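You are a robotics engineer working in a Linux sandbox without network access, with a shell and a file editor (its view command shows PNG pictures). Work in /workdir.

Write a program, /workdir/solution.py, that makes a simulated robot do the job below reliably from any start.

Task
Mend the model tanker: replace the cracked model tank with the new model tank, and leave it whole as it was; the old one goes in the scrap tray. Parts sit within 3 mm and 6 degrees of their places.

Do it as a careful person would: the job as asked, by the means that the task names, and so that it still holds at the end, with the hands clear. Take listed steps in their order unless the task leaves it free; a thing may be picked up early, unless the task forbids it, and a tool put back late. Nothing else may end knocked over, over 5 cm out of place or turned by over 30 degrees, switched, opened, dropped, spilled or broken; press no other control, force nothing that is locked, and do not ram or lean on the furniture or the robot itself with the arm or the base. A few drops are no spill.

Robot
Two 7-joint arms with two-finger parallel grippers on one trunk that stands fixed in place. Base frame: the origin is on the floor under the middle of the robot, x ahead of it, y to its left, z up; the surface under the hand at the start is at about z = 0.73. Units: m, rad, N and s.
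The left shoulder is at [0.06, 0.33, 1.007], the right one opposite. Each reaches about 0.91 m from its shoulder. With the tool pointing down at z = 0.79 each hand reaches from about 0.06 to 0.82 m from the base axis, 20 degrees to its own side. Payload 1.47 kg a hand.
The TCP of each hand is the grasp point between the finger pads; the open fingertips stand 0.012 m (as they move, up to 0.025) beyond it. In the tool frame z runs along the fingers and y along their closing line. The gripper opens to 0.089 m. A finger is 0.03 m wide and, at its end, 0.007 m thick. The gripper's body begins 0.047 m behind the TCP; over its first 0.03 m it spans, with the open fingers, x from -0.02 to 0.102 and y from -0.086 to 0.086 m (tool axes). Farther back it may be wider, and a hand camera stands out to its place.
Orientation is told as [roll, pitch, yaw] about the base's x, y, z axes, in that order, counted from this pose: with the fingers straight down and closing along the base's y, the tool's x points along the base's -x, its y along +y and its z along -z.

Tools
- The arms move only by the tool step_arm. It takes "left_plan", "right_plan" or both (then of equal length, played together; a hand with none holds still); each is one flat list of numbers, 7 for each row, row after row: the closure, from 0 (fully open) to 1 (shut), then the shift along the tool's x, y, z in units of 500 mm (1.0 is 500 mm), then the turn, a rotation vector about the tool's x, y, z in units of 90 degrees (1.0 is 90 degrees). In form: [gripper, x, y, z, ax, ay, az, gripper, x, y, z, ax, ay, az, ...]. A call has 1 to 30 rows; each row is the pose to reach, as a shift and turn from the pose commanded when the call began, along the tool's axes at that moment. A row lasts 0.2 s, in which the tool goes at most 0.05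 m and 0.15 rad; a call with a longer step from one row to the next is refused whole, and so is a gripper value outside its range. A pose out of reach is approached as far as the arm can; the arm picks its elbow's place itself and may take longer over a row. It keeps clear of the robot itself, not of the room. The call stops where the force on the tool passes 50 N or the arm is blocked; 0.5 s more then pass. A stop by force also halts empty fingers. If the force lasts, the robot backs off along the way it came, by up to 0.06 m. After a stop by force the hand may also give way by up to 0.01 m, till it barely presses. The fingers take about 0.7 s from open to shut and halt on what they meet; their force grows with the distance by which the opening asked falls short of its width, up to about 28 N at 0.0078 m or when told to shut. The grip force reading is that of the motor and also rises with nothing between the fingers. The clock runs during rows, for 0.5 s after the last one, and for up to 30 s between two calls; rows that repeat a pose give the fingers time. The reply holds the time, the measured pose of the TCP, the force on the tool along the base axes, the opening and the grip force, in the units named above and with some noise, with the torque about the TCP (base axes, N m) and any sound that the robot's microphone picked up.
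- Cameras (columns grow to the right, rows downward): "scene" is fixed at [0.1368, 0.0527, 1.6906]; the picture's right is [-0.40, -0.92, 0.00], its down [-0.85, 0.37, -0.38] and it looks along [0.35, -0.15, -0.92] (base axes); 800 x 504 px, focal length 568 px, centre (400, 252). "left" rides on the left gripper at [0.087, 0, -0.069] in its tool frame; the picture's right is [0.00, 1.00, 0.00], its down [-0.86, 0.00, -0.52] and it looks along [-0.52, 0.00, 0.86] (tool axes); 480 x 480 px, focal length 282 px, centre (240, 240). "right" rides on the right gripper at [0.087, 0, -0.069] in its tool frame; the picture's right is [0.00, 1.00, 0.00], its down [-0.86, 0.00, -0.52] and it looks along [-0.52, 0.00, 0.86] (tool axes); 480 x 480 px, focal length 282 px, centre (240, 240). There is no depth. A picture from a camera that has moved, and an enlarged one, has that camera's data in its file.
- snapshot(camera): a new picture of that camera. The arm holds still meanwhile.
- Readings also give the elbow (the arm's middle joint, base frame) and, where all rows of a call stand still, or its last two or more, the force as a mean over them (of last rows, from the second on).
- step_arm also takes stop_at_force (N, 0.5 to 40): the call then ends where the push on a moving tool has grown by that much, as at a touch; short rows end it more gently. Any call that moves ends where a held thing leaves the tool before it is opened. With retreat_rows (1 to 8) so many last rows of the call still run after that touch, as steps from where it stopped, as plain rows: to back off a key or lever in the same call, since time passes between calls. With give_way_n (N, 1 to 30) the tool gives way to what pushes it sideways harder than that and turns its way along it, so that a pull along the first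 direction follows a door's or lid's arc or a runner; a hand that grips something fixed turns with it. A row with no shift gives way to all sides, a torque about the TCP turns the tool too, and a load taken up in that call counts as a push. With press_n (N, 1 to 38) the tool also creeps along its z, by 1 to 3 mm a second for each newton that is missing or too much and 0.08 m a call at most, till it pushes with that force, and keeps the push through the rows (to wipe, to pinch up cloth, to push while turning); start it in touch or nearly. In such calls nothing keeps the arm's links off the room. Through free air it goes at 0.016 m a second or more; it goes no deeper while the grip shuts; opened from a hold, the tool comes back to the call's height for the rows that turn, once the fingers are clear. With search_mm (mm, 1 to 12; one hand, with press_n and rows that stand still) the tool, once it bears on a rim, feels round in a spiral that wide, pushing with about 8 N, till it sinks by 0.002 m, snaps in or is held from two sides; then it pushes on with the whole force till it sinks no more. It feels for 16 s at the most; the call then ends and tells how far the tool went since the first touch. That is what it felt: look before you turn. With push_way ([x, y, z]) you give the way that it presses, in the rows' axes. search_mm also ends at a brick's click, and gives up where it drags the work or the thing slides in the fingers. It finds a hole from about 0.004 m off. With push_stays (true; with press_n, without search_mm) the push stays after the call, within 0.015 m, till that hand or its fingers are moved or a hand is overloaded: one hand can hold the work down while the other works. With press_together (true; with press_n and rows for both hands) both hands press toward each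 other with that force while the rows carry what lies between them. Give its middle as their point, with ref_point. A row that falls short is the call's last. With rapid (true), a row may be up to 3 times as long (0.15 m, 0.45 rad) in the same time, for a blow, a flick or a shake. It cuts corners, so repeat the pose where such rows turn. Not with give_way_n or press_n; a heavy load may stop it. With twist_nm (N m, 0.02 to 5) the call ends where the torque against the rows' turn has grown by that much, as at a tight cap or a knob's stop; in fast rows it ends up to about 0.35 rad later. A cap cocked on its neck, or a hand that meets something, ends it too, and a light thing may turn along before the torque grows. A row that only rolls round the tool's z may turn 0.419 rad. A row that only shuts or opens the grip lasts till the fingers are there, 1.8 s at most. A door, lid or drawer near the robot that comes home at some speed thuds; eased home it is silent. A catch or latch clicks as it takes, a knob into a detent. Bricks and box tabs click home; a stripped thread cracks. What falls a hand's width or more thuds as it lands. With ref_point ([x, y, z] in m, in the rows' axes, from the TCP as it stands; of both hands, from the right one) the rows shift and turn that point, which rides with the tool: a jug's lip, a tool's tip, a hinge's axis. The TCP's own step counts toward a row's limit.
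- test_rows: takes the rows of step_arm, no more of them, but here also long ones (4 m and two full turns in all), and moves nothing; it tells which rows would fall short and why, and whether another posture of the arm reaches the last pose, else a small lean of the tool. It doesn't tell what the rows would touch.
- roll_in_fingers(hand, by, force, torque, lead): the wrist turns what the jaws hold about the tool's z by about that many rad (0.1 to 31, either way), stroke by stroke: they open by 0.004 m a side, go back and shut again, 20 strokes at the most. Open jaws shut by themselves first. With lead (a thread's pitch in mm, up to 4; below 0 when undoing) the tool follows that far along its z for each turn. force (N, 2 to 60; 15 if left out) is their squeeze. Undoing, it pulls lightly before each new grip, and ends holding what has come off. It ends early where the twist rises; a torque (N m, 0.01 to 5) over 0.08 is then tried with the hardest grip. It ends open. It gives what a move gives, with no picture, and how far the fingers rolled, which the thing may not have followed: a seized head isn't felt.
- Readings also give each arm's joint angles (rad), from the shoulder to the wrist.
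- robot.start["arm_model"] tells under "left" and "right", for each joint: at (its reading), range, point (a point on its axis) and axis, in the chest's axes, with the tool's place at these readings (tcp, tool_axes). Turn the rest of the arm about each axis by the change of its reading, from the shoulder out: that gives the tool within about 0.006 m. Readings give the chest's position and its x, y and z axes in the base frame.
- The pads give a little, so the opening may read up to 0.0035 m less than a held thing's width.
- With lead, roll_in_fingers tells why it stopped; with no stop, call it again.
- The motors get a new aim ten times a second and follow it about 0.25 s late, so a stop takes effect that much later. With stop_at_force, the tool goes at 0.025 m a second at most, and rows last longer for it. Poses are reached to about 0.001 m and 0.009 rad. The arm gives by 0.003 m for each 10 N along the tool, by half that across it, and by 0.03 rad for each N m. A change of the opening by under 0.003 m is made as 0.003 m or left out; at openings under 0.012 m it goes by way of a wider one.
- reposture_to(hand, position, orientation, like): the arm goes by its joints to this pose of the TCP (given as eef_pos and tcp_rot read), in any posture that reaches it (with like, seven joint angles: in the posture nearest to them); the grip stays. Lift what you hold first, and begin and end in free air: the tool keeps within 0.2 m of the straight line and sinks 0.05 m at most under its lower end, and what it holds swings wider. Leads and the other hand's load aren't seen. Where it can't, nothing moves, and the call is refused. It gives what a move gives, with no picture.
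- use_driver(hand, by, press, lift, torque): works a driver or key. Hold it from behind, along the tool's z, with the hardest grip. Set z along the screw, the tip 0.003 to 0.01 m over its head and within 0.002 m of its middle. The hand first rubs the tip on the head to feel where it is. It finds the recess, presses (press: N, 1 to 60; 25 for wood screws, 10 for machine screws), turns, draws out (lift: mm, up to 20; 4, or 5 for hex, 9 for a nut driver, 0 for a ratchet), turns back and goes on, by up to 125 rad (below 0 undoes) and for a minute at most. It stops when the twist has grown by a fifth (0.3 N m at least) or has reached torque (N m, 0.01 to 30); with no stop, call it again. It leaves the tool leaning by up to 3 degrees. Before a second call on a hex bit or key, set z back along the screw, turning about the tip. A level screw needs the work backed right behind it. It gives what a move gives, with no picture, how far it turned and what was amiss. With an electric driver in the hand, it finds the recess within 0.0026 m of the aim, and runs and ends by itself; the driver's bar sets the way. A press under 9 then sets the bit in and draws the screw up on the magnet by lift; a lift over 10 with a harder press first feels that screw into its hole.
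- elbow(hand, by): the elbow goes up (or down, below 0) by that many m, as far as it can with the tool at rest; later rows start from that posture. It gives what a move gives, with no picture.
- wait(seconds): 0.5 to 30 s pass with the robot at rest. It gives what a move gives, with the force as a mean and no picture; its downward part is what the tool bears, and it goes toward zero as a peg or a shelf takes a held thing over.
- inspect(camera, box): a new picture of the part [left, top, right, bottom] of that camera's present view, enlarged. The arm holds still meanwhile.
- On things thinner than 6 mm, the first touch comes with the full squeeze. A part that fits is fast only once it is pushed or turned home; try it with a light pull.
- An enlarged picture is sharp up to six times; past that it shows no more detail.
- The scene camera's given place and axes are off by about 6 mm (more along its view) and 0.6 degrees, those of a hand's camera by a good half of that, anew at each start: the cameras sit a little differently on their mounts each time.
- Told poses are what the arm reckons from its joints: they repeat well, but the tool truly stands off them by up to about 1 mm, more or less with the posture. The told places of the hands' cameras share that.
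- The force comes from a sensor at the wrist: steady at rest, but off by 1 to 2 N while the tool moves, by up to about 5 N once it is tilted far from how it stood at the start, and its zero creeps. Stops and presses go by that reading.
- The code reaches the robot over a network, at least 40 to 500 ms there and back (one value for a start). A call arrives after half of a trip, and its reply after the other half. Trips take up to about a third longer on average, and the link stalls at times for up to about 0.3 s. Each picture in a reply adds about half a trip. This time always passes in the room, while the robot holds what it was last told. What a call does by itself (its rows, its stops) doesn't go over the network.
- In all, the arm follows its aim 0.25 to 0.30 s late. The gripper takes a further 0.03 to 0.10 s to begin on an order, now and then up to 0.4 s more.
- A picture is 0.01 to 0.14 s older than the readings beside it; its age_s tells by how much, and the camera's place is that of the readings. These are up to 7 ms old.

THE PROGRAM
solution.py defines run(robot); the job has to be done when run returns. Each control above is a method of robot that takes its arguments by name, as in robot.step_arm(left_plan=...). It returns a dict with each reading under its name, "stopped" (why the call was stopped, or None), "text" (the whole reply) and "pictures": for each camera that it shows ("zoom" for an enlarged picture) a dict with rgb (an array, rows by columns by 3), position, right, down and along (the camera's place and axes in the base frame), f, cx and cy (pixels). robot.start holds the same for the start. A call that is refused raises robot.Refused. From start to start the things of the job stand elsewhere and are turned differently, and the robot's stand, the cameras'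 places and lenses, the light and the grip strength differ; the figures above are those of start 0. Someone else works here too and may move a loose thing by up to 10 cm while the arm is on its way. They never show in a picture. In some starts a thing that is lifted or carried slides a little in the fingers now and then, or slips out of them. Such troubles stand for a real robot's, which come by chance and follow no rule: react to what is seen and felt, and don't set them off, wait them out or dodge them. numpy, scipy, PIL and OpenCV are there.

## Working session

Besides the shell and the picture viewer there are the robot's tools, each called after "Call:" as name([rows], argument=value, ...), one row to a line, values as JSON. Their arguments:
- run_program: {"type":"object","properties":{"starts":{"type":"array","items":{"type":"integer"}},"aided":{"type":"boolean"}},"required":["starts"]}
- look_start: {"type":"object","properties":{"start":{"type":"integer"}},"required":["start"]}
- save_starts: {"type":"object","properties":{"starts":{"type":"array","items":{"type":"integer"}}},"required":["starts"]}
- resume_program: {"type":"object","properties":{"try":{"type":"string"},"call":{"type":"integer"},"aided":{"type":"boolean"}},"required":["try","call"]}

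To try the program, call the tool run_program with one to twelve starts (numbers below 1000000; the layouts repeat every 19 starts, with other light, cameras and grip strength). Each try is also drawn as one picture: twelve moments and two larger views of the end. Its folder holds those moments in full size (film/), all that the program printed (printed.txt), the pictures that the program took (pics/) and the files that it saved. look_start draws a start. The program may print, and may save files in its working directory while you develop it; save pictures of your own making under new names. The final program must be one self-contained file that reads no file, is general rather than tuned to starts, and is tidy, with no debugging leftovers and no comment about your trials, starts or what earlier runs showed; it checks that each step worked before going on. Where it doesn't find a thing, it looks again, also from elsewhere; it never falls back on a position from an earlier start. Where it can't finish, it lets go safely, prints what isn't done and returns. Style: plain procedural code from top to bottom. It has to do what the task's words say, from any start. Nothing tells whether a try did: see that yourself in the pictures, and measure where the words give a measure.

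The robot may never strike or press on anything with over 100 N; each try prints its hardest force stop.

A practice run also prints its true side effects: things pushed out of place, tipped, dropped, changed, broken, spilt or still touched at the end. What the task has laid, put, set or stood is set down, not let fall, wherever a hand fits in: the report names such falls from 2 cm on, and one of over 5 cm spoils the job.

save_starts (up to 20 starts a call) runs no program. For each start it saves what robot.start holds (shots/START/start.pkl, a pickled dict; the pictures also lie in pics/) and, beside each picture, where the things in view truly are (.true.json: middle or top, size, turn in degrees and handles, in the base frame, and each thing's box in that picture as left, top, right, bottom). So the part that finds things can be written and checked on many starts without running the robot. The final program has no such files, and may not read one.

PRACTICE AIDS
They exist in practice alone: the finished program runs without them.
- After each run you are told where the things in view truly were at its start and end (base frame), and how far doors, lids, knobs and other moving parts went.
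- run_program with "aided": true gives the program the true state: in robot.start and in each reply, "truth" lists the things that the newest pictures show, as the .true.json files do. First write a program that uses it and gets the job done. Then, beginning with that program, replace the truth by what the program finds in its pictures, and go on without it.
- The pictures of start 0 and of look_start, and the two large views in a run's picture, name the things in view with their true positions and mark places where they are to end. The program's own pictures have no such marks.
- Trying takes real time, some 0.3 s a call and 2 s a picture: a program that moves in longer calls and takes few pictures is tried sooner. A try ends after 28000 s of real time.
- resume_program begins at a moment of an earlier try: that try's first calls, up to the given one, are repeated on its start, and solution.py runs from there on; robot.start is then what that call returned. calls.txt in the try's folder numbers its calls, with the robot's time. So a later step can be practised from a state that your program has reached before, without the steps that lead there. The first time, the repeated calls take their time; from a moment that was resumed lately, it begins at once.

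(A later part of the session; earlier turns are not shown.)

View /workdir/v/sc0.png

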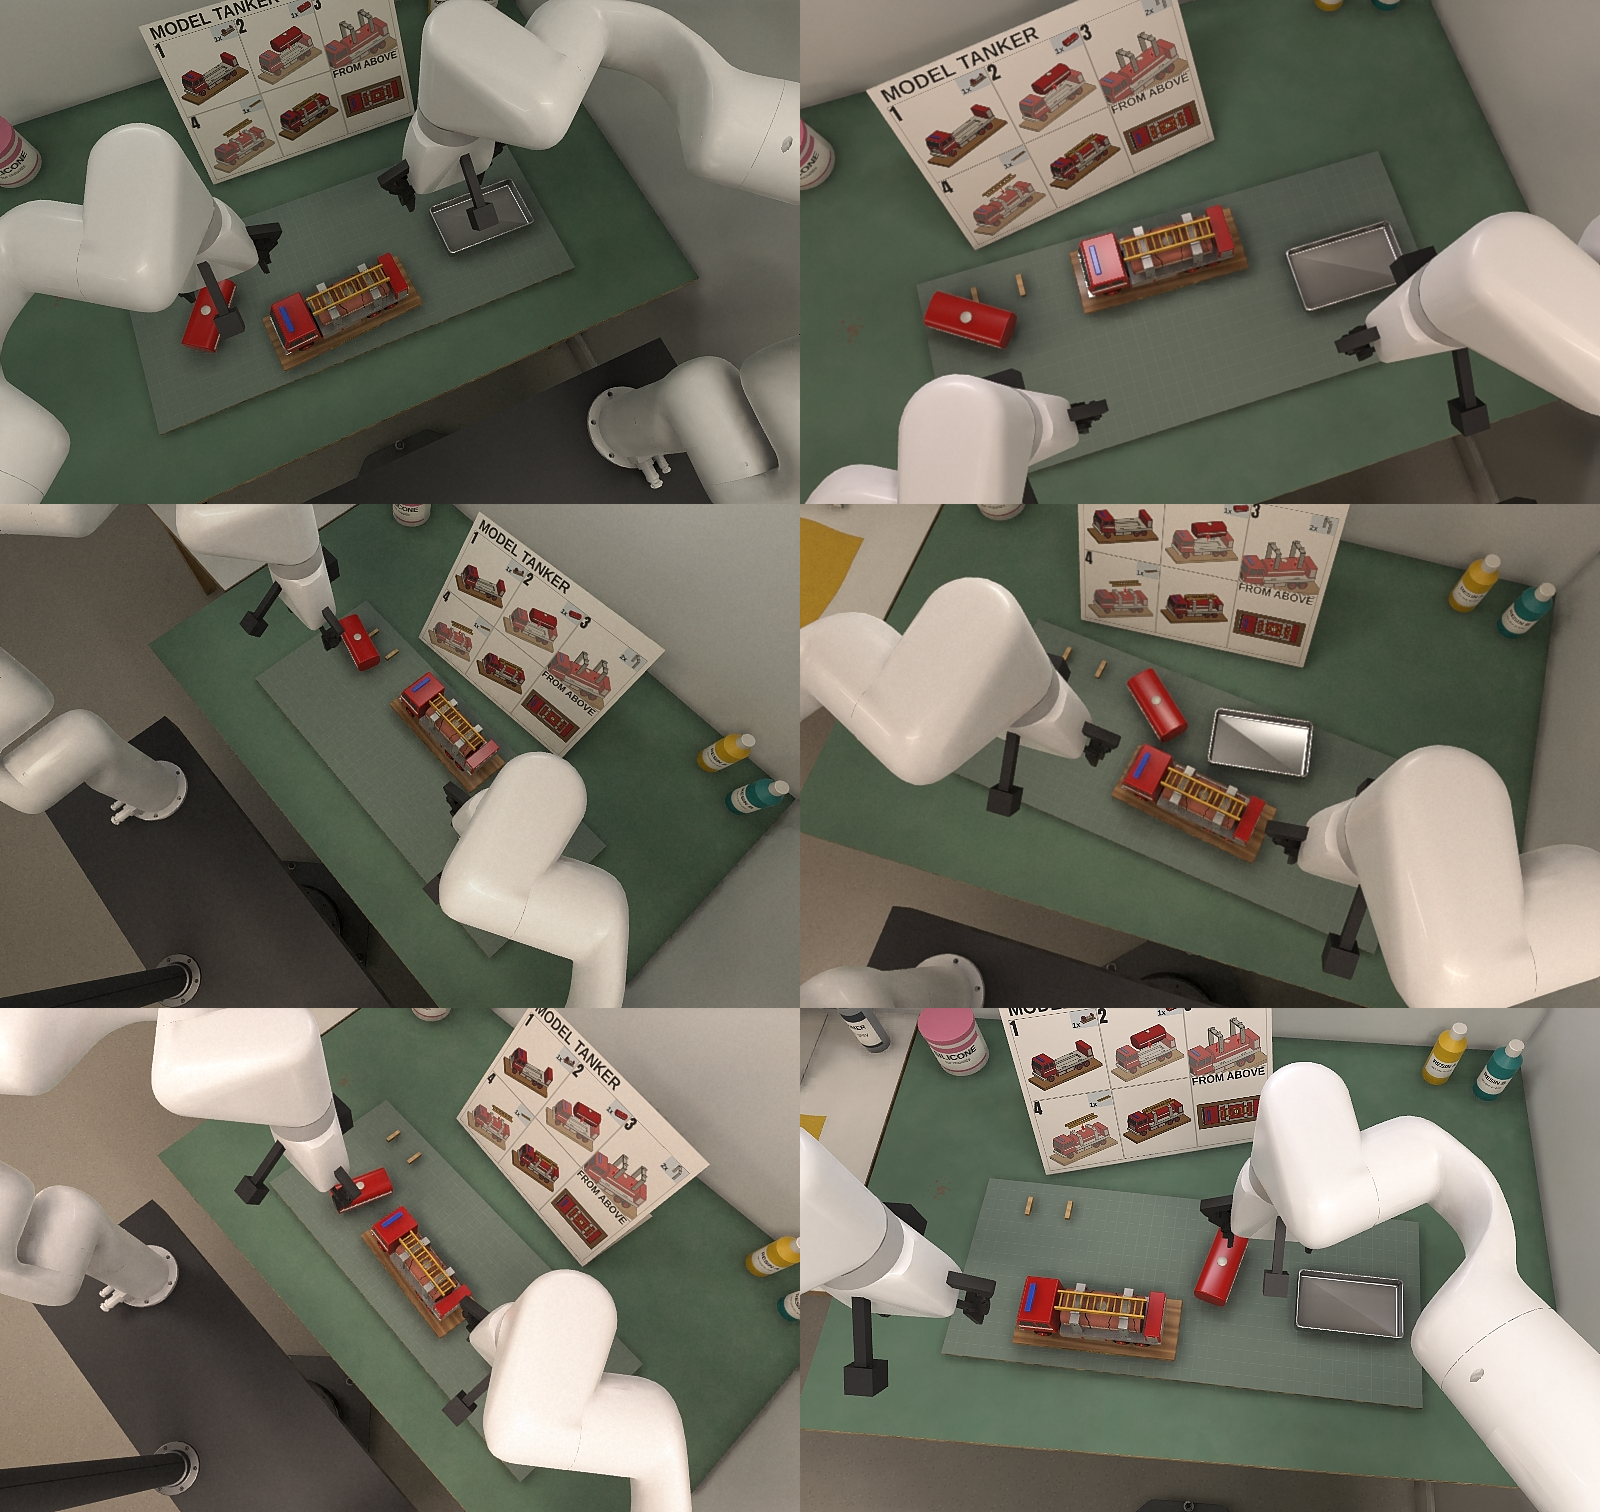

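View /workdir/v/sc6.png

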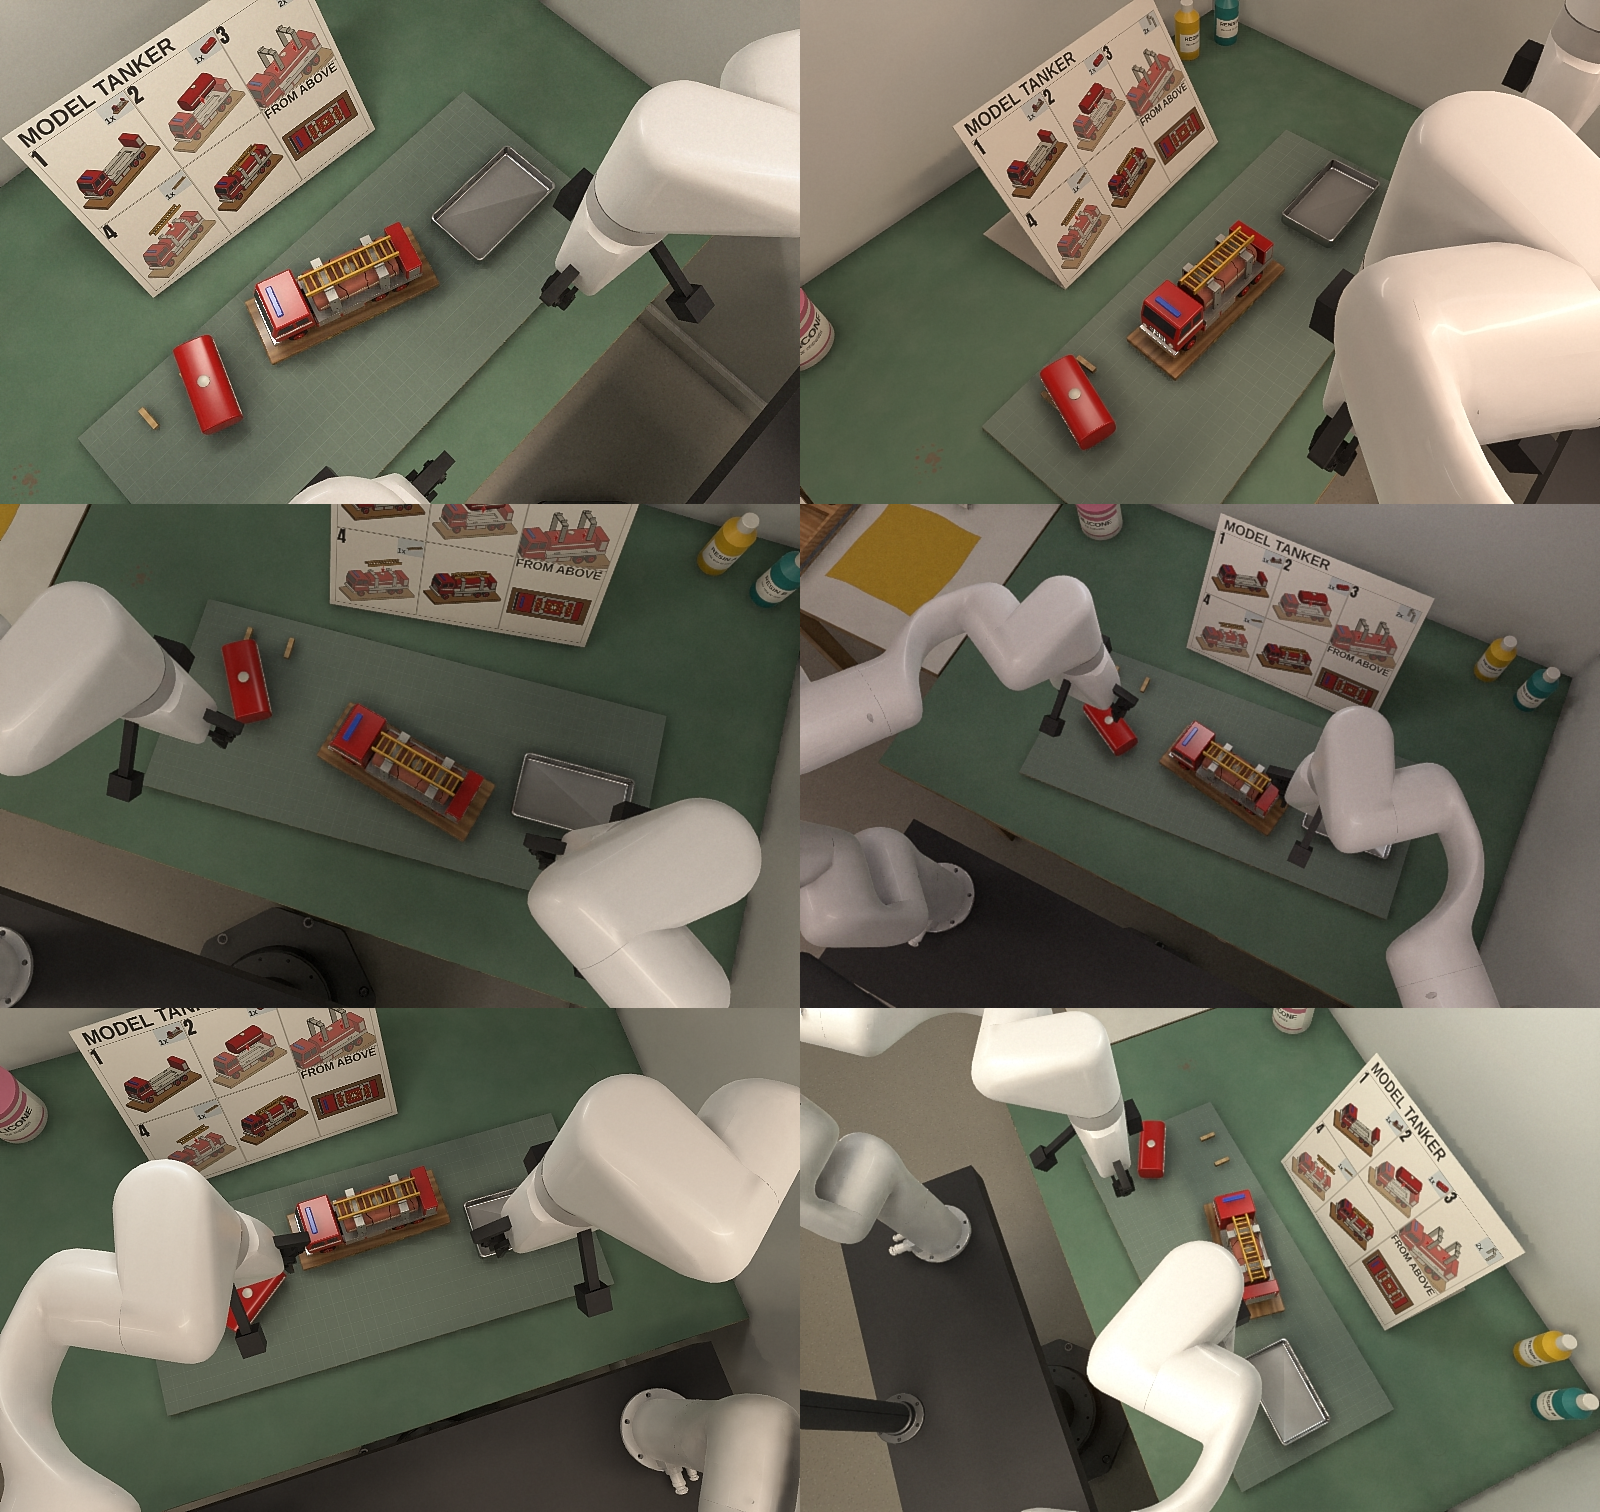

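View /workdir/v/sc12.png

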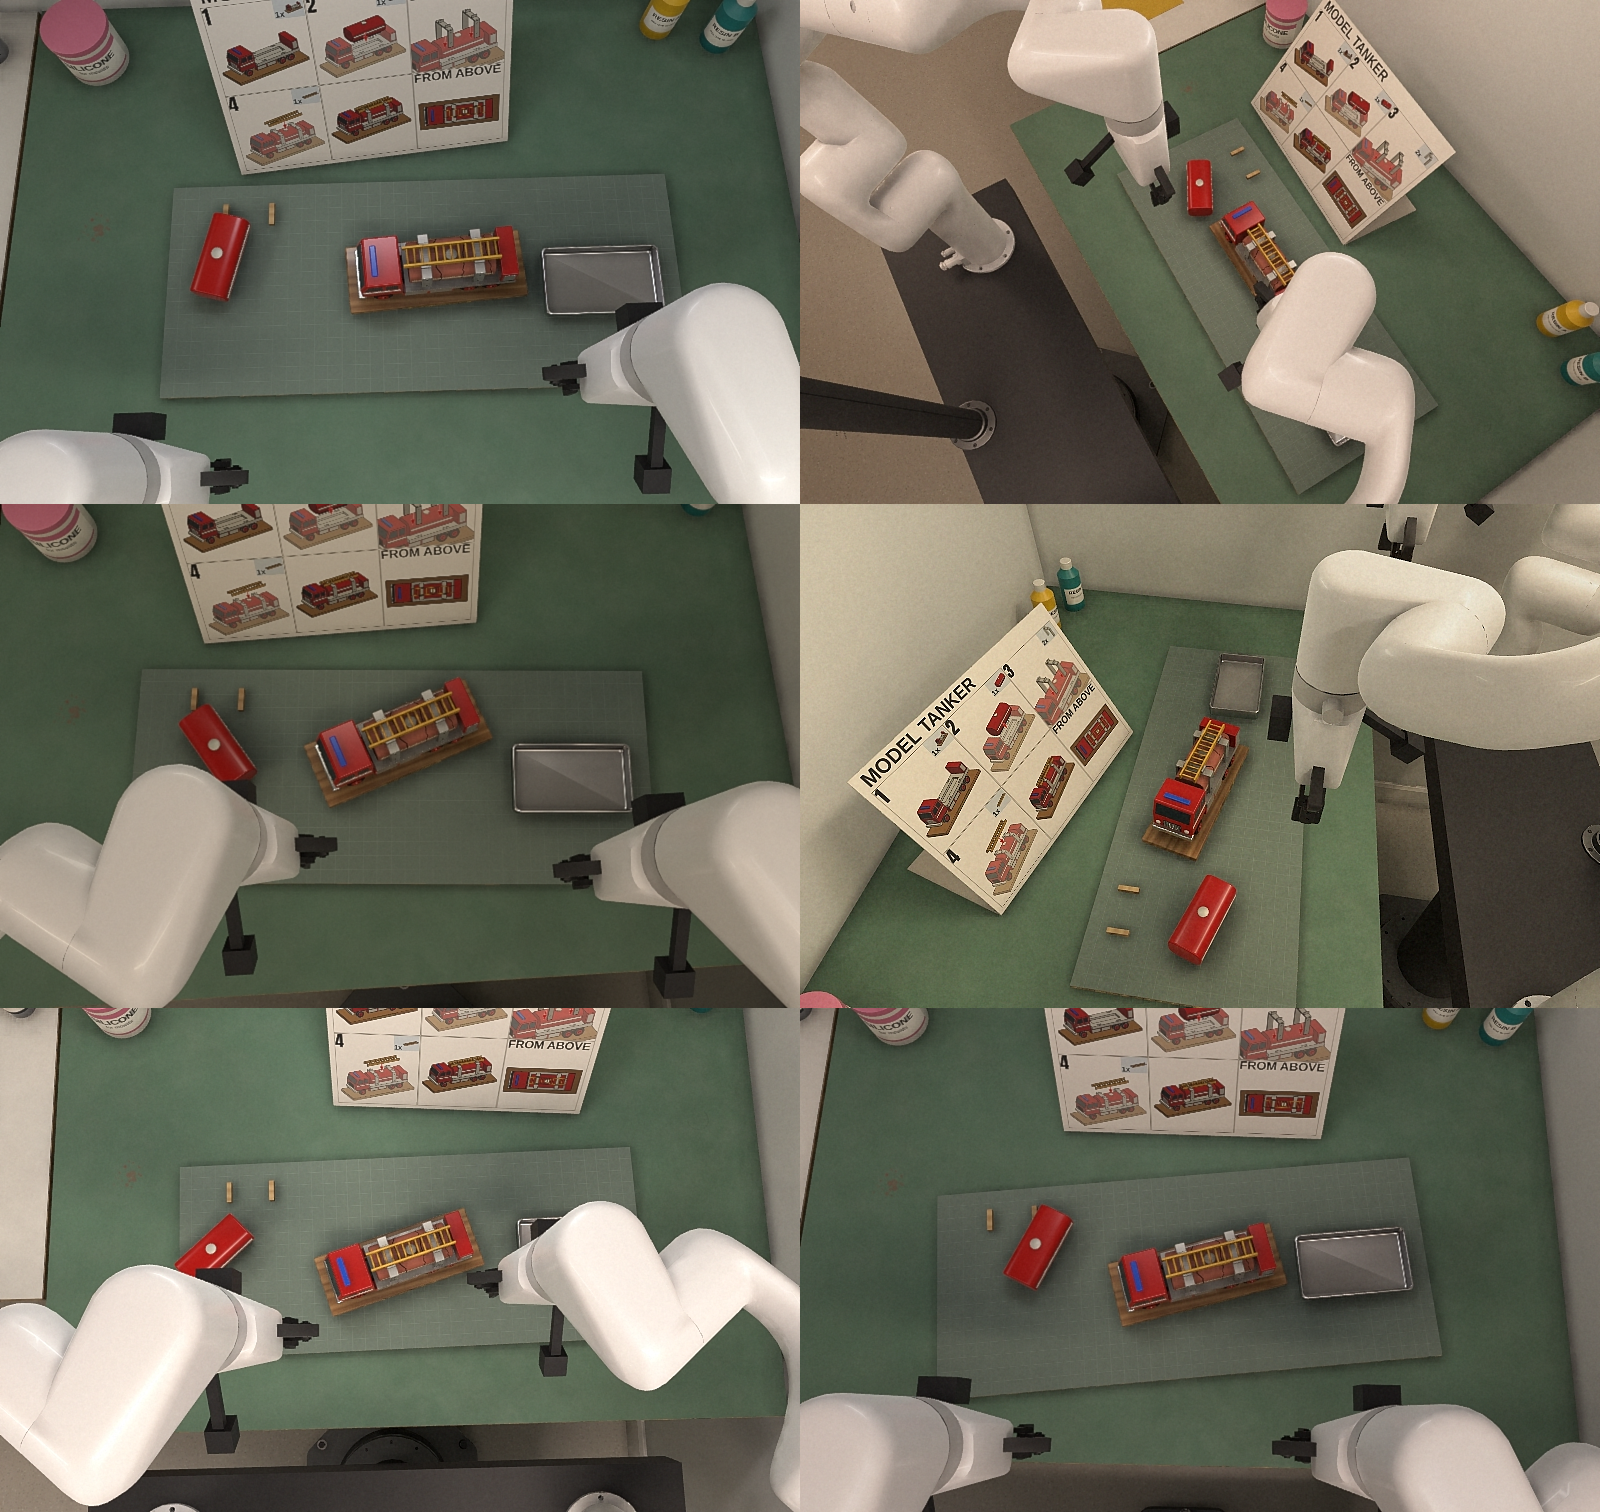

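```bash
mkdir -p /workdir/dev; cd /workdir; cat > dev/base.py <<'EOF'
import numpy as np, json, pickle
from scipy.spatial.transform import Rotation as Rot
from PIL import Image
R0 = np.diag([-1.0, 1.0, -1.0])
def rpy(r, p, y):
    return Rot.from_euler('xyz', [r, p, y]).as_matrix() @ R0
def meas(rep, h):
    return np.array(rep[h + '_eef_pos'], float), rpy(*rep[h + '_tcp_rot'])
S = {}
def init(robot):
    S['rep'] = robot.start
    for h in ('left', 'right'):
        p, R = meas(robot.start, h)
        S[h] = dict(p=p, R=R, g=float(np.clip(1 - robot.start[h + '_opening'] / 0.089, 0, 1)))
def rows_to(h, p, R, g, step=0.04, astep=0.13, nmin=1):
    c = S[h]
    d = c['R'].T @ (p - c['p'])
    rv = Rot.from_matrix(c['R'].T @ R).as_rotvec()
    n = max(nmin, int(np.ceil(np.linalg.norm(d) / step)), int(np.ceil(np.linalg.norm(rv) / astep)))
    return [[g, *(d * k / n / 0.5), *(rv * k / n / (np.pi / 2))] for k in range(1, n + 1)]
def move(robot, h, p=None, R=None, g=None, step=0.04, astep=0.13, hold=0, **kw):
    c = S[h]
    p = c['p'] if p is None else np.array(p, float)
    R = c['R'] if R is None else R
    g = c['g'] if g is None else g
    rows = rows_to(h, p, R, g, step, astep)
    if len(rows) + hold > 30:
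        pm = (p + c['p']) / 2
        Rm = c['R'] @ Rot.from_rotvec(Rot.from_matrix(c['R'].T @ R).as_rotvec() / 2).as_matrix()
        move(robot, h, pm, Rm, g, step, astep, **kw)
        return move(robot, h, p, R, g, step, astep, hold, **kw)
    rows += [rows[-1]] * hold
    rep = robot.step_arm(**{h + '_plan': [float(x) for r in rows for x in r]}, **kw)
    S['rep'] = rep
    c['g'] = g
    pm, Rm = meas(rep, h)
    if rep['stopped']:
        c['p'], c['R'] = pm, Rm
    else:
        c['p'], c['R'] = p, R
    print(h, 'to', np.round(p, 4), 'err mm', np.round((pm - p) * 1000, 1), 'rot', np.round(Rot.from_matrix(Rm @ R.T).as_rotvec(), 3), 'F', rep[h + '_wrist_force'], 'open', rep[h + '_opening'], 'gf', rep[h + '_grip_force'], 'stopped', rep['stopped'], 't', rep['clock'])
    return rep
CAMP = np.array([0.087, 0, -0.069])
CAMD = np.array([-0.5154, 0, 0.857])
def pose_looking(target, dist, R):
    cam = np.array(target) - R @ CAMD * dist
    return cam - R @ CAMP
def save(name, pic, extra=None):
    d = dict(pic); d.update(extra or {})
    pickle.dump(d, open(name + '.pkl', 'wb'))
def thing(rep, name, k=0):
    t = rep['truth']
    t = t['things'] if isinstance(t, dict) else t
    return [x for x in t if x['name'] == name][k]
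EOF
cat dev/base.py > solution.py; cat >> solution.py <<'EOF'
def run(robot):
    init(robot)
    print(robot.start['truth'])
    c = np.array(thing(robot.start, 'cracked model tank')['centre'])
    rep = robot.inspect(camera='scene', box=[120, 0, 430, 195])
    print(rep['text'], rep.keys(), {k: {a: b for a, b in v.items() if a != 'rgb'} for k, v in rep['pictures'].items()}, [v['rgb'].shape for v in rep['pictures'].values()])
    robot.inspect(camera='scene', box=[250, 10, 420, 100])
    robot.inspect(camera='scene', box=[260, 245, 430, 375])
    move(robot, 'right', [0.35, -0.35, 1.08])
    h = 'left'
    for pitch, yaw, dist in [(0.54, 0, 0.25), (0, 0, 0.25), (-0.5, 0, 0.22), (0, -1.5, 0.25), (-0.4, -1.0, 0.25)]:
        R = rpy(0, pitch, yaw)
        p = pose_looking(c, dist, R)
        move(robot, h, p + [0, 0, 0.05], R)
        rep = move(robot, h, p, R)
        print(rep['text'], list(rep['pictures']))
        robot.snapshot(camera=h)
        robot.inspect(camera=h, box=[120, 120, 360, 360])
        robot.inspect(camera=h, box=[160, 180, 280, 300])
        robot.inspect(camera=h, box=[220, 180, 340, 300])
        move(robot, h, p + [0, 0, 0.05], R)
EOF
```

```text
(no output)
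```

Call:
run_program(starts=[0], aided=true)

```text
start 0: the program ran to its end; ended at 31 s after 39 calls; force stops 0; side effects: none; picture: runs/002_start0/film.png
truly, at the start (base frame, m): model tanker chassis middle [0.42, 0.02, 0.79], turned -87.0 degrees; new model tank middle [0.499, 0.227, 0.765], turned -35.0 degrees; tanker ladder middle [0.421, 0.002, 0.842], turned -87.0 degrees; model tank strap middle [0.419, 0.038, 0.814], turned -87.0 degrees; model tank strap middle [0.423, -0.034, 0.814], turned -87.0 degrees; cracked model tank middle [0.421, 0.002, 0.81], turned -87.0 degrees; scrap tin top [0.486, -0.278, 0.743], turned -91.0 degrees; scrap tray middle [0.486, -0.278, 0.751], turned -91.0 degrees; tanker project board middle [0.501, -0.019, 0.739], turned -91.0 degrees
truly, at the end (base frame, m): model tanker chassis middle [0.42, 0.02, 0.79], turned -87.0 degrees; new model tank middle [0.499, 0.227, 0.765], turned -35.0 degrees; tanker ladder middle [0.421, 0.002, 0.842], turned -87.0 degrees; model tank strap middle [0.419, 0.038, 0.814], turned -87.0 degrees; model tank strap middle [0.423, -0.034, 0.814], turned -87.0 degrees; cracked model tank middle [0.421, 0.002, 0.81], turned -87.0 degrees; scrap tin top [0.486, -0.278, 0.743], turned -91.0 degrees; tanker project board middle [0.501, -0.019, 0.739], turned -91.0 degrees; scrap tray middle [0.486, -0.278, 0.751], turned -91.0 degrees
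, -0.2, 0.6] open 0.0888 gf 0.0 stopped None t 18.6
left to [0.418  0.0437 1.0053] err mm [-0.  -0.8 -1.3] rot [-0.005  0.007 -0.006] F [-0.6, -0.2, 0.6] open 0.0888 gf 0.1 stopped None t 22.0
left to [0.418  0.0437 0.9553] err mm [-0.5 -0.6 -0.7] rot [-0.     0.004 -0.004] F [-0.2, 0.0, 0.4] open 0.0888 gf 0.0 stopped None t 23.1
clock: 23.1
left_eef_pos: [0.4175, 0.0431, 0.9546]
left_tcp_rot: [-0.004, 0.0, -1.504]
left_wrist_force: [-0.2, 0.0, 0.4]
left_ft_torque: [-0.01, -0.02, 0.0]
left_opening: 0.0888
left_grip_force: 0.0
left_joint angles: [2.716, -1.621, -1.026, 1.974, -1.386, 2.089, -3.061]
left_elbow: [0.3461, 0.41, 1.0199]
right_eef_pos: [0.3949, -0.248, 1.0621]
right_tcp_rot: [-0.001, -0.009, 0.009]
right_wrist_force: [0.0, -0.1, 0.3]
right_ft_torque: [0.03, 0.0, -0.01]
right_opening: 0.0888
right_grip_force: 0.1
right_joint angles: [1.192, -0.654, -0.688, 2.19, -0.407, 1.487, -2.503]
right_elbow: [0.0371, -0.4779, 1.2639]
left joints allow a turn about the tool's z of: [0.0, -6.283]
chest position: [0.0001, 0.0, 1.007]
chest axes: [[1.0, 0.0, 0.0], [0.0, 1.0, 0.0], [0.0, 0.0, 1.0]]
stops so far: 1 []
left to [0.418  0.0437 1.0053] err mm [-0.3 -0.3 -0.2] rot [-0.002  0.002 -0.003] F [0.4, 0.0, 0.0] open 0.0888 gf 0.1 stopped None t 25.5
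left to [0.3696 0.082  0.9775] err mm [-1.  -1.1 -0.4] rot [-0.003 -0.005  0.001] F [-0.1, 0.2, 0.3] open 0.0888 gf 0.1 stopped None t 27.2
left to [0.3696 0.082  0.9275] err mm [-0.1 -1.3  0.1] rot [ 0.    -0.002 -0.001] F [-0.5, -0.4, 0.7] open 0.0888 gf 0.1 stopped None t 28.3
clock: 28.3
left_eef_pos: [0.3695, 0.0807, 0.9276]
left_tcp_rot: [0.002, -0.401, -1.002]
left_wrist_force: [-0.5, -0.4, 0.7]
left_ft_torque: [0.09, -0.03, 0.03]
left_opening: 0.0888
left_grip_force: 0.1
left_joint angles: [2.14, -1.693, -1.127, 2.583, -1.477, 1.571, -2.574]
left_elbow: [0.2583, 0.5521, 0.9942]
right_eef_pos: [0.3949, -0.2478, 1.0621]
right_tcp_rot: [-0.001, -0.009, 0.009]
right_wrist_force: [0.1, -0.4, 0.2]
right_ft_torque: [0.05, 0.01, 0.0]
right_opening: 0.0888
right_grip_force: 0.0
right_joint angles: [1.192, -0.654, -0.688, 2.19, -0.405, 1.487, -2.503]
right_elbow: [0.0371, -0.4779, 1.2639]
left joints allow a turn about the tool's z of: [0.349, -6.283]
chest position: [0.0001, 0.0, 1.007]
chest axes: [[1.0, 0.0001, 0.0], [-0.0001, 1.0, 0.0], [0.0, 0.0, 1.0]]
stops so far: 1 []
left to [0.3696 0.082  0.9775] err mm [-0.8 -0.4 -0.1] rot [ 0.    -0.002 -0.001] F [0.3, -0.4, 0.3] open 0.0888 gf 0.1 stopped None t 30.7
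```

```bash
cd /workdir; ls runs/002_start0 runs/002_start0/pics; cat runs/002_start0/calls.txt | cut -c1-200; head -c 7000 runs/002_start0/printed.txt
```

```text
runs/002_start0:
calls.txt
film
film.png
pics
printed.txt
solution.py

runs/002_start0/pics:
000_left.json
000_left.png
000_right.json
000_right.png
000_scene.json
000_scene.png
001_zoom.json
001_zoom.png
002_zoom.json
002_zoom.png
003_zoom.json
003_zoom.png
008_left.json
008_left.png
009_zoom.json
009_zoom.png
010_zoom.json
010_zoom.png
011_zoom.json
011_zoom.png
016_left.json
016_left.png
017_zoom.json
017_zoom.png
018_zoom.json
018_zoom.png
019_zoom.json
019_zoom.png
023_left.json
023_left.png
025_zoom.json
025_zoom.png
026_zoom.json
026_zoom.png
027_zoom.json
027_zoom.png
032_left.json
032_left.png
033_zoom.json
033_zoom.png
034_zoom.json
034_zoom.png
035_zoom.json
035_zoom.png
040_left.json
040_left.png
041_zoom.json
041_zoom.png
042_zoom.json
042_zoom.png
043_zoom.json
043_zoom.png
1 0.1 s inspect
2 0.5 s inspect
3 0.8 s inspect
4 3.3 s step_arm
5 5.0 s step_arm
6 6.1 s step_arm
7 6.3 s snapshot
8 6.6 s inspect
9 6.9 s inspect
10 7.2 s inspect
11 8.5 s step_arm
12 10.2 s step_arm
13 11.3 s step_arm
14 11.5 s snapshot
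15 11.8 s inspect
16 12.1 s inspect
17 12.4 s inspect
18 13.7 s step_arm
19 15.2 s step_arm
20 16.3 s step_arm
21 16.5 s snapshot
22 16.8 s inspect
23 17.1 s inspect
24 17.4 s inspect
25 18.6 s step_arm
26 22.0 s step_arm
27 23.1 s step_arm
28 23.3 s snapshot
29 23.6 s inspect
30 23.9 s inspect
31 24.2 s inspect
32 25.5 s step_arm
33 27.2 s step_arm
34 28.3 s step_arm
35 28.5 s snapshot
36 28.8 s inspect
37 29.1 s inspect
38 29.4 s inspect
39 30.7 s step_arm
[{'name': 'model tanker chassis', 'centre': [0.42, 0.02, 0.79], 'size': [0.26, 0.1, 0.103], 'yaw': -87.0, 'tilt': 0, 'foot_top_z': [0.739, 0.842]}, {'name': 'new model tank', 'centre': [0.499, 0.227, 0.765], 'size': [0.12, 0.054, 0.053], 'yaw': -35.0, 'tilt': 0, 'foot_top_z': [0.739, 0.792]}, {'name': 'tanker ladder', 'centre': [0.421, 0.002, 0.842], 'size': [0.132, 0.028, 0.01], 'yaw': -87.0, 'tilt': 0, 'foot_top_z': [0.837, 0.847]}, {'name': 'model tank strap', 'centre': [0.419, 0.038, 0.814], 'size': [0.014, 0.062, 0.06], 'yaw': -87.0, 'tilt': 0, 'foot_top_z': [0.784, 0.844]}, {'name': 'model tank strap', 'centre': [0.423, -0.034, 0.814], 'size': [0.014, 0.062, 0.06], 'yaw': -87.0, 'tilt': 0, 'foot_top_z': [0.784, 0.844]}, {'name': 'cracked model tank', 'centre': [0.421, 0.002, 0.81], 'size': [0.12, 0.054, 0.053], 'yaw': -87.0, 'tilt': 0, 'foot_top_z': [0.784, 0.837]}, {'name': 'scrap tin', 'top': [0.486, -0.278, 0.743], 'size': [0.164, 0.094], 'yaw': -91.0}, {'name': 'scrap tray', 'centre': [0.486, -0.278, 0.751], 'size': [0.17, 0.1, 0.024], 'yaw': -91.0, 'tilt': 0, 'foot_top_z': [0.739, 0.763]}, {'name': 'tanker project board', 'centre': [0.501, -0.019, 0.739], 'size': [0.76, 0.32, 0.018], 'yaw': -91.0, 'tilt': 0, 'foot_top_z': [0.73, 0.748]}]
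2.58 times; it has an f, cx and cy of its own dict_keys(['stopped', 'text', '2.58 times; it has an f, cx and cy of its own', 'truth', 'pictures']) {'zoom': {'position': array([0.1368, 0.0527, 1.6906]), 'right': array([-0.396 , -0.9183,  0.    ]), 'down': array([-0.849 ,  0.3662, -0.3809]), 'along': array([ 0.3497, -0.1508, -0.9246]), 'f': 1466.1, 'cx': 722.6, 'cy': 650.3, 'age_s': 0.046}} [(504, 800, 3)]
right to [ 0.35 -0.35  1.08] err mm [ 44.8 102.2 -17.9] rot [-0.003 -0.009  0.009] F [0.1, -0.1, 0.0] open 0.0888 gf 0.0 stopped stopped in row 5 (right hand): the arm was blocked (forearm on something outside); the commanded pose is now the measured one t 3.3
left to [0.4598 0.002  1.0061] err mm [-0.1 -0.9  0.6] rot [ 0.003 -0.002 -0.   ] F [0.2, 0.6, 0.2] open 0.0888 gf 0.2 stopped None t 5.0
left to [0.4598 0.002  0.9561] err mm [-0.1 -0.8  0.6] rot [ 0.002 -0.001  0.003] F [-0.4, 0.2, 0.9] open 0.0888 gf 0.1 stopped None t 6.1
clock: 6.1
left_eef_pos: [0.4597, 0.0012, 0.9567]
left_tcp_rot: [0.002, 0.539, 0.004]
left_wrist_force: [-0.4, 0.2, 0.9]
left_ft_torque: [-0.03, -0.11, 0.02]
left_opening: 0.0888
left_grip_force: 0.1
left_joint angles: [0.976, 0.66, -0.649, 1.265, 0.571, 1.852, -2.793]
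left_elbow: [0.2061, 0.172, 1.2131]
right_eef_pos: [0.3948, -0.2478, 1.0621]
right_tcp_rot: [-0.003, -0.009, 0.009]
right_wrist_force: [0.1, -0.4, 0.2]
right_ft_torque: [0.06, 0.02, 0.0]
right_opening: 0.0888
right_grip_force: 0.1
right_joint angles: [1.192, -0.654, -0.688, 2.19, -0.407, 1.487, -2.503]
right_elbow: [0.0371, -0.4779, 1.2639]
left joints allow a turn about the tool's z of: [0.349, -6.109]
chest position: [-0.0, 0.0, 1.007]
chest axes: [[1.0, 0.0, 0.0001], [0.0, 1.0, 0.0], [-0.0001, 0.0, 1.0]]
stops so far: 1 []
left to [0.4598 0.002  1.0061] err mm [-0.2 -0.4 -0.3] rot [ 0.002 -0.002  0.003] F [0.1, -0.2, 0.1] open 0.0888 gf 0.0 stopped None t 8.5
left to [0.3792 0.002  1.0053] err mm [-0.1 -1.1 -0.2] rot [ 0.002 -0.004 -0.005] F [-0.1, -0.2, 0.1] open 0.0888 gf 0.1 stopped None t 10.2
left to [0.3792 0.002  0.9553] err mm [-0.  -0.9 -0.3] rot [ 0.004 -0.002 -0.004] F [0.2, 0.5, 0.4] open 0.0888 gf 0.1 stopped None t 11.3
clock: 11.3
left_eef_pos: [0.3791, 0.0011, 0.955]
left_tcp_rot: [0.004, -0.002, -0.004]
left_wrist_force: [0.2, 0.5, 0.4]
left_ft_torque: [-0.07, 0.03, -0.01]
left_opening: 0.0888
left_grip_force: 0.1
left_joint angles: [1.494, -0.03, -0.688, 2.101, -0.024, 1.063, -2.327]
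left_elbow: [0.096, 0.301, 1.301]
right_eef_pos: [0.3948, -0.2478, 1.0621]
right_tcp_rot: [-0.003, -0.009, 0.009]
right_wrist_force: [0.2, -0.1, 0.1]
right_ft_torque: [0.03, 0.03, 0.0]
right_opening: 0.0888
right_grip_force: 0.0
right_joint angles: [1.192, -0.654, -0.688, 2.19, -0.407, 1.487, -2.503]
right_elbow: [0.0371, -0.4779, 1.2639]
left joints allow a turn about the tool's z of: [0.698, -5.236]
chest position: [0.0001, 0.0001, 1.007]
chest axes: [[1.0, 0.0, 0.0], [0.0, 1.0, -0.0001], [0.0, 0.0001, 1.0]]
stops so far: 1 []
left to [0.3792 0.002  1.0053] err mm [-0.2 -0.7  0. ] rot [ 0.002 -0.002 -0.005] F [-0.4, 0.0, -0.2] open 0.0888 gf 0.0 stopped None t 13.7
left to [0.3405 0.002  0.9523] err mm [ 0.2 -0.1  0.2] rot [ 0.    -0.001  0.   ] F [-0.6, 0.0, 0.4] open 0.0888 gf 0.0 stopped None t 15.2
left to [0.3405 0.002  0.9023] err mm [-0.1 -0.3 -0.5] rot [ 0.004  0.001 -0.   ] F [-0.1, -0.5, 0.2] open 0.0888 gf 0.0 stopped None t 16.3
clock: 16.3
left_eef_pos: [0.3404, 0.0017, 0.9018]
left_tcp_rot: [0.004, -0.499, -0.002]
left_wrist_force: [-0.1, -0.5, 0.2]
left_ft_torque: [0.06, 0.01, 0.03]
left_opening: 0.0888
left_grip_force: 0.0
left_joint angles: [1.442, -0.183, -0.431, 2.51, -0.833, 0.695, -1.508]
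left_elbow: [0.0809, 0.3391, 1.3039]
right_eef_pos: [0.3949, -0.2478, 1.0621]
right_tcp_rot: [-0.003, -0.009, 0.009]
right_wrist_force: [0.4, -0.2, 0.4]
right_ft_torque: [0.03, 0.05, 0.0]
right_opening: 0.0888
right_grip_force: 0.0
right_joint angles: [1.192, -0.654, -0.688, 2.19, -0.407, 1.487, -2.503]
right_elbow: [0.0371, -0.4779, 1.2639]
left joints allow a turn about the tool's z of: [1.571, -4.538]
chest position: [0.0001, 0.0, 1.007]
chest axes: [[1.0, 0.0, 0.0], [0.0, 1.0, 0.0], [0.0, 0.0, 1.0]]
stops so far: 1 []
left to [0.3405 0.002  0.9523] err mm [-0.2 -0.6 -0.6] rot [ 0.002  0.003 -0.003] F [-0.2, -0.2, 0.6] open 0.0888 gf 0.0 stopped None t 18.6
left to [0.418  0.0437 1.0053] err mm [-0.  -0.8 -1.3] rot [-0.005  0.007 -0.006] F [-0.6, -0.2, 0.6] open 0.0888 gf 0.1 stopped None t 22.0
left to [0.418  0.0437 0.9553] err mm [-0.5 -0.6 -0.7] rot [-0.     0.004 -0.004] F [-0.2, 0.0, 0.4] open 0.0888 gf 0.0 stopped None t 23.1
clock: 23.1
left_eef_pos: [0.4175, 0.0431, 0.9546]
left_tcp_rot: [-0.004, 0.0, -1.504]
left_wrist_force: [-0.2, 0.0, 0.4]
left_ft_torque: [-0.01, -0.02, 0.0]
left_opening: 0.0888
left_grip_force: 0.0
left_joint angles: [2.716, -1.621, -1.026, 1.974, -1.386, 2.089, -3.061]
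left_elbow: [0.3461, 0.41, 1.0199]
right_eef_pos: [0.3949, -0.248, 1.0621]
right_tcp_rot: [-0.001, -0.009, 0.009]
right_wrist_force: [0.0, -0.1, 0.3]
right_ft_torque: [0.03, 0.0, -0.01]
right_opening: 0.0888
right_grip_force: 0.1
right_joint angles: [1.192, -0.654, -0.688, 2.19, -0.407, 1.487, -2.503]
right_elbow: [0.0371, -0.4779, 1.2639]
left joints allow a turn about the tool's z of: [0.0, -6.283]
chest position: [0.0001, 0.0, 1.007]
chest axes: [[1.0, 0.0, 0.0], [0.0, 1.0, 0.0], [0.0, 0.0, 1.0]]
stops so far: 1 []
left to [0.418  0.0437 1.0053] err mm [-0.3 -0.3 -0.2] rot [-0.002  0.002 -0.003] F [0.4, 0.0, 0.0] open 0.0888 gf 0.1 stopped None t 25.5
left to [0.3696 0.082  0.9775] err mm [-1.  -1.1 -0.4] rot [-0.003 -0.005  0.001] F [-0.1, 0.2, 0.3] open 0.0888 gf 0.1 stopped None t 27.2
left to [0.3696 0.082  0.9275] err
```

View /workdir/runs/002_start0/film.png

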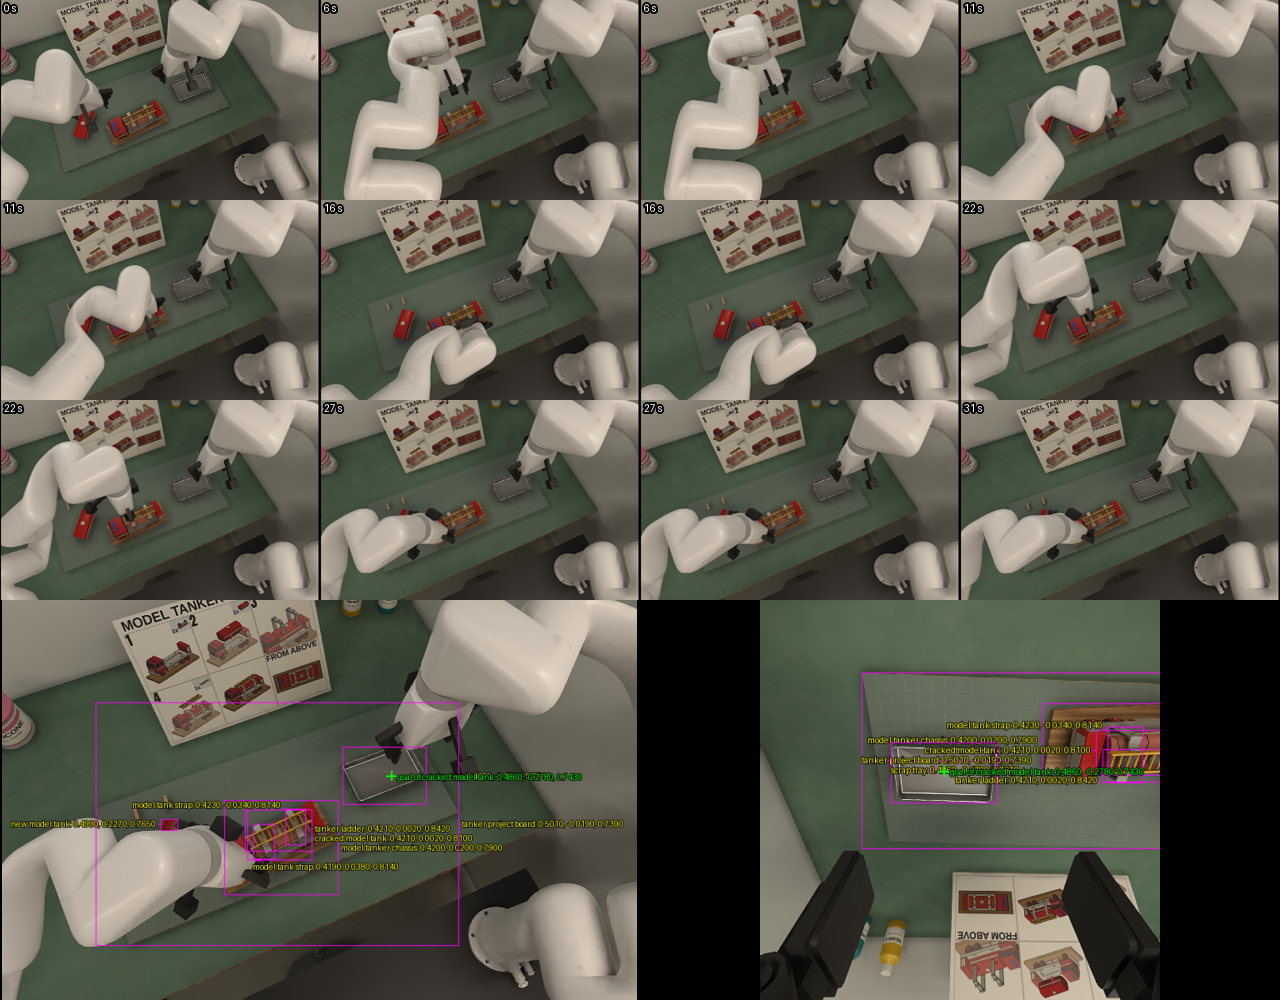

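View /workdir/runs/002_start0/pics/001_zoom.png

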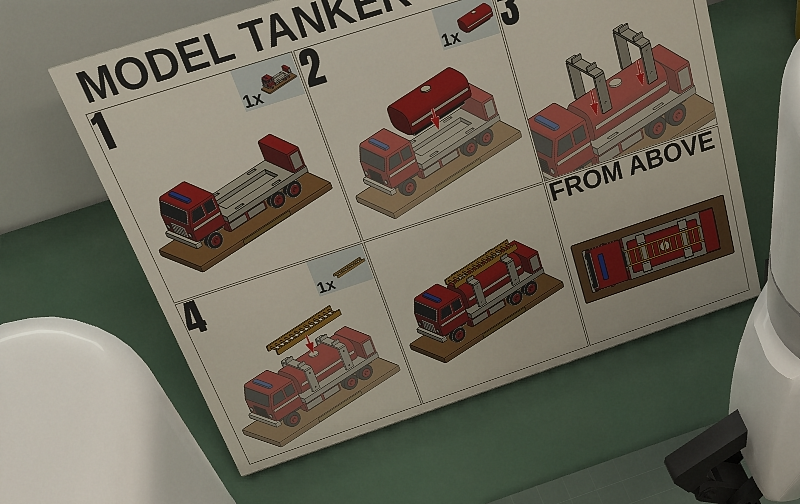

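```bash
cd /workdir; cat > dev/mont.py <<'EOF'
import sys
from PIL import Image
out, cols = sys.argv[1], int(sys.argv[2])
ims = [Image.open(f).convert('RGB') for f in sys.argv[3:]]
w = max(i.width for i in ims); h = max(i.height for i in ims)
rows = (len(ims) + cols - 1) // cols
M = Image.new('RGB', (w * cols, h * rows))
for k, i in enumerate(ims): M.paste(i, ((k % cols) * w, (k // cols) * h))
M.save(out); print(M.size)
EOF
cd runs/002_start0/pics; python3 ../../../dev/mont.py /workdir/v/a.png 3 009_zoom.png 010_zoom.png 011_zoom.png 025_zoom.png 026_zoom.png 027_zoom.png 041_zoom.png 042_zoom.png 043_zoom.png; cat 009_zoom.json
```

```text
(1440, 1440)
{"position": [0.4212, 0.0016, 1.0605], "right": [-0.0024, 1.0, 0.0033], "down": [1.0, 0.0024, 0.0025], "along": [0.0025, 0.0033, -1.0], "f": 564.1, "cx": 240.0, "cy": 240.0, "age_s": 0.04}
```

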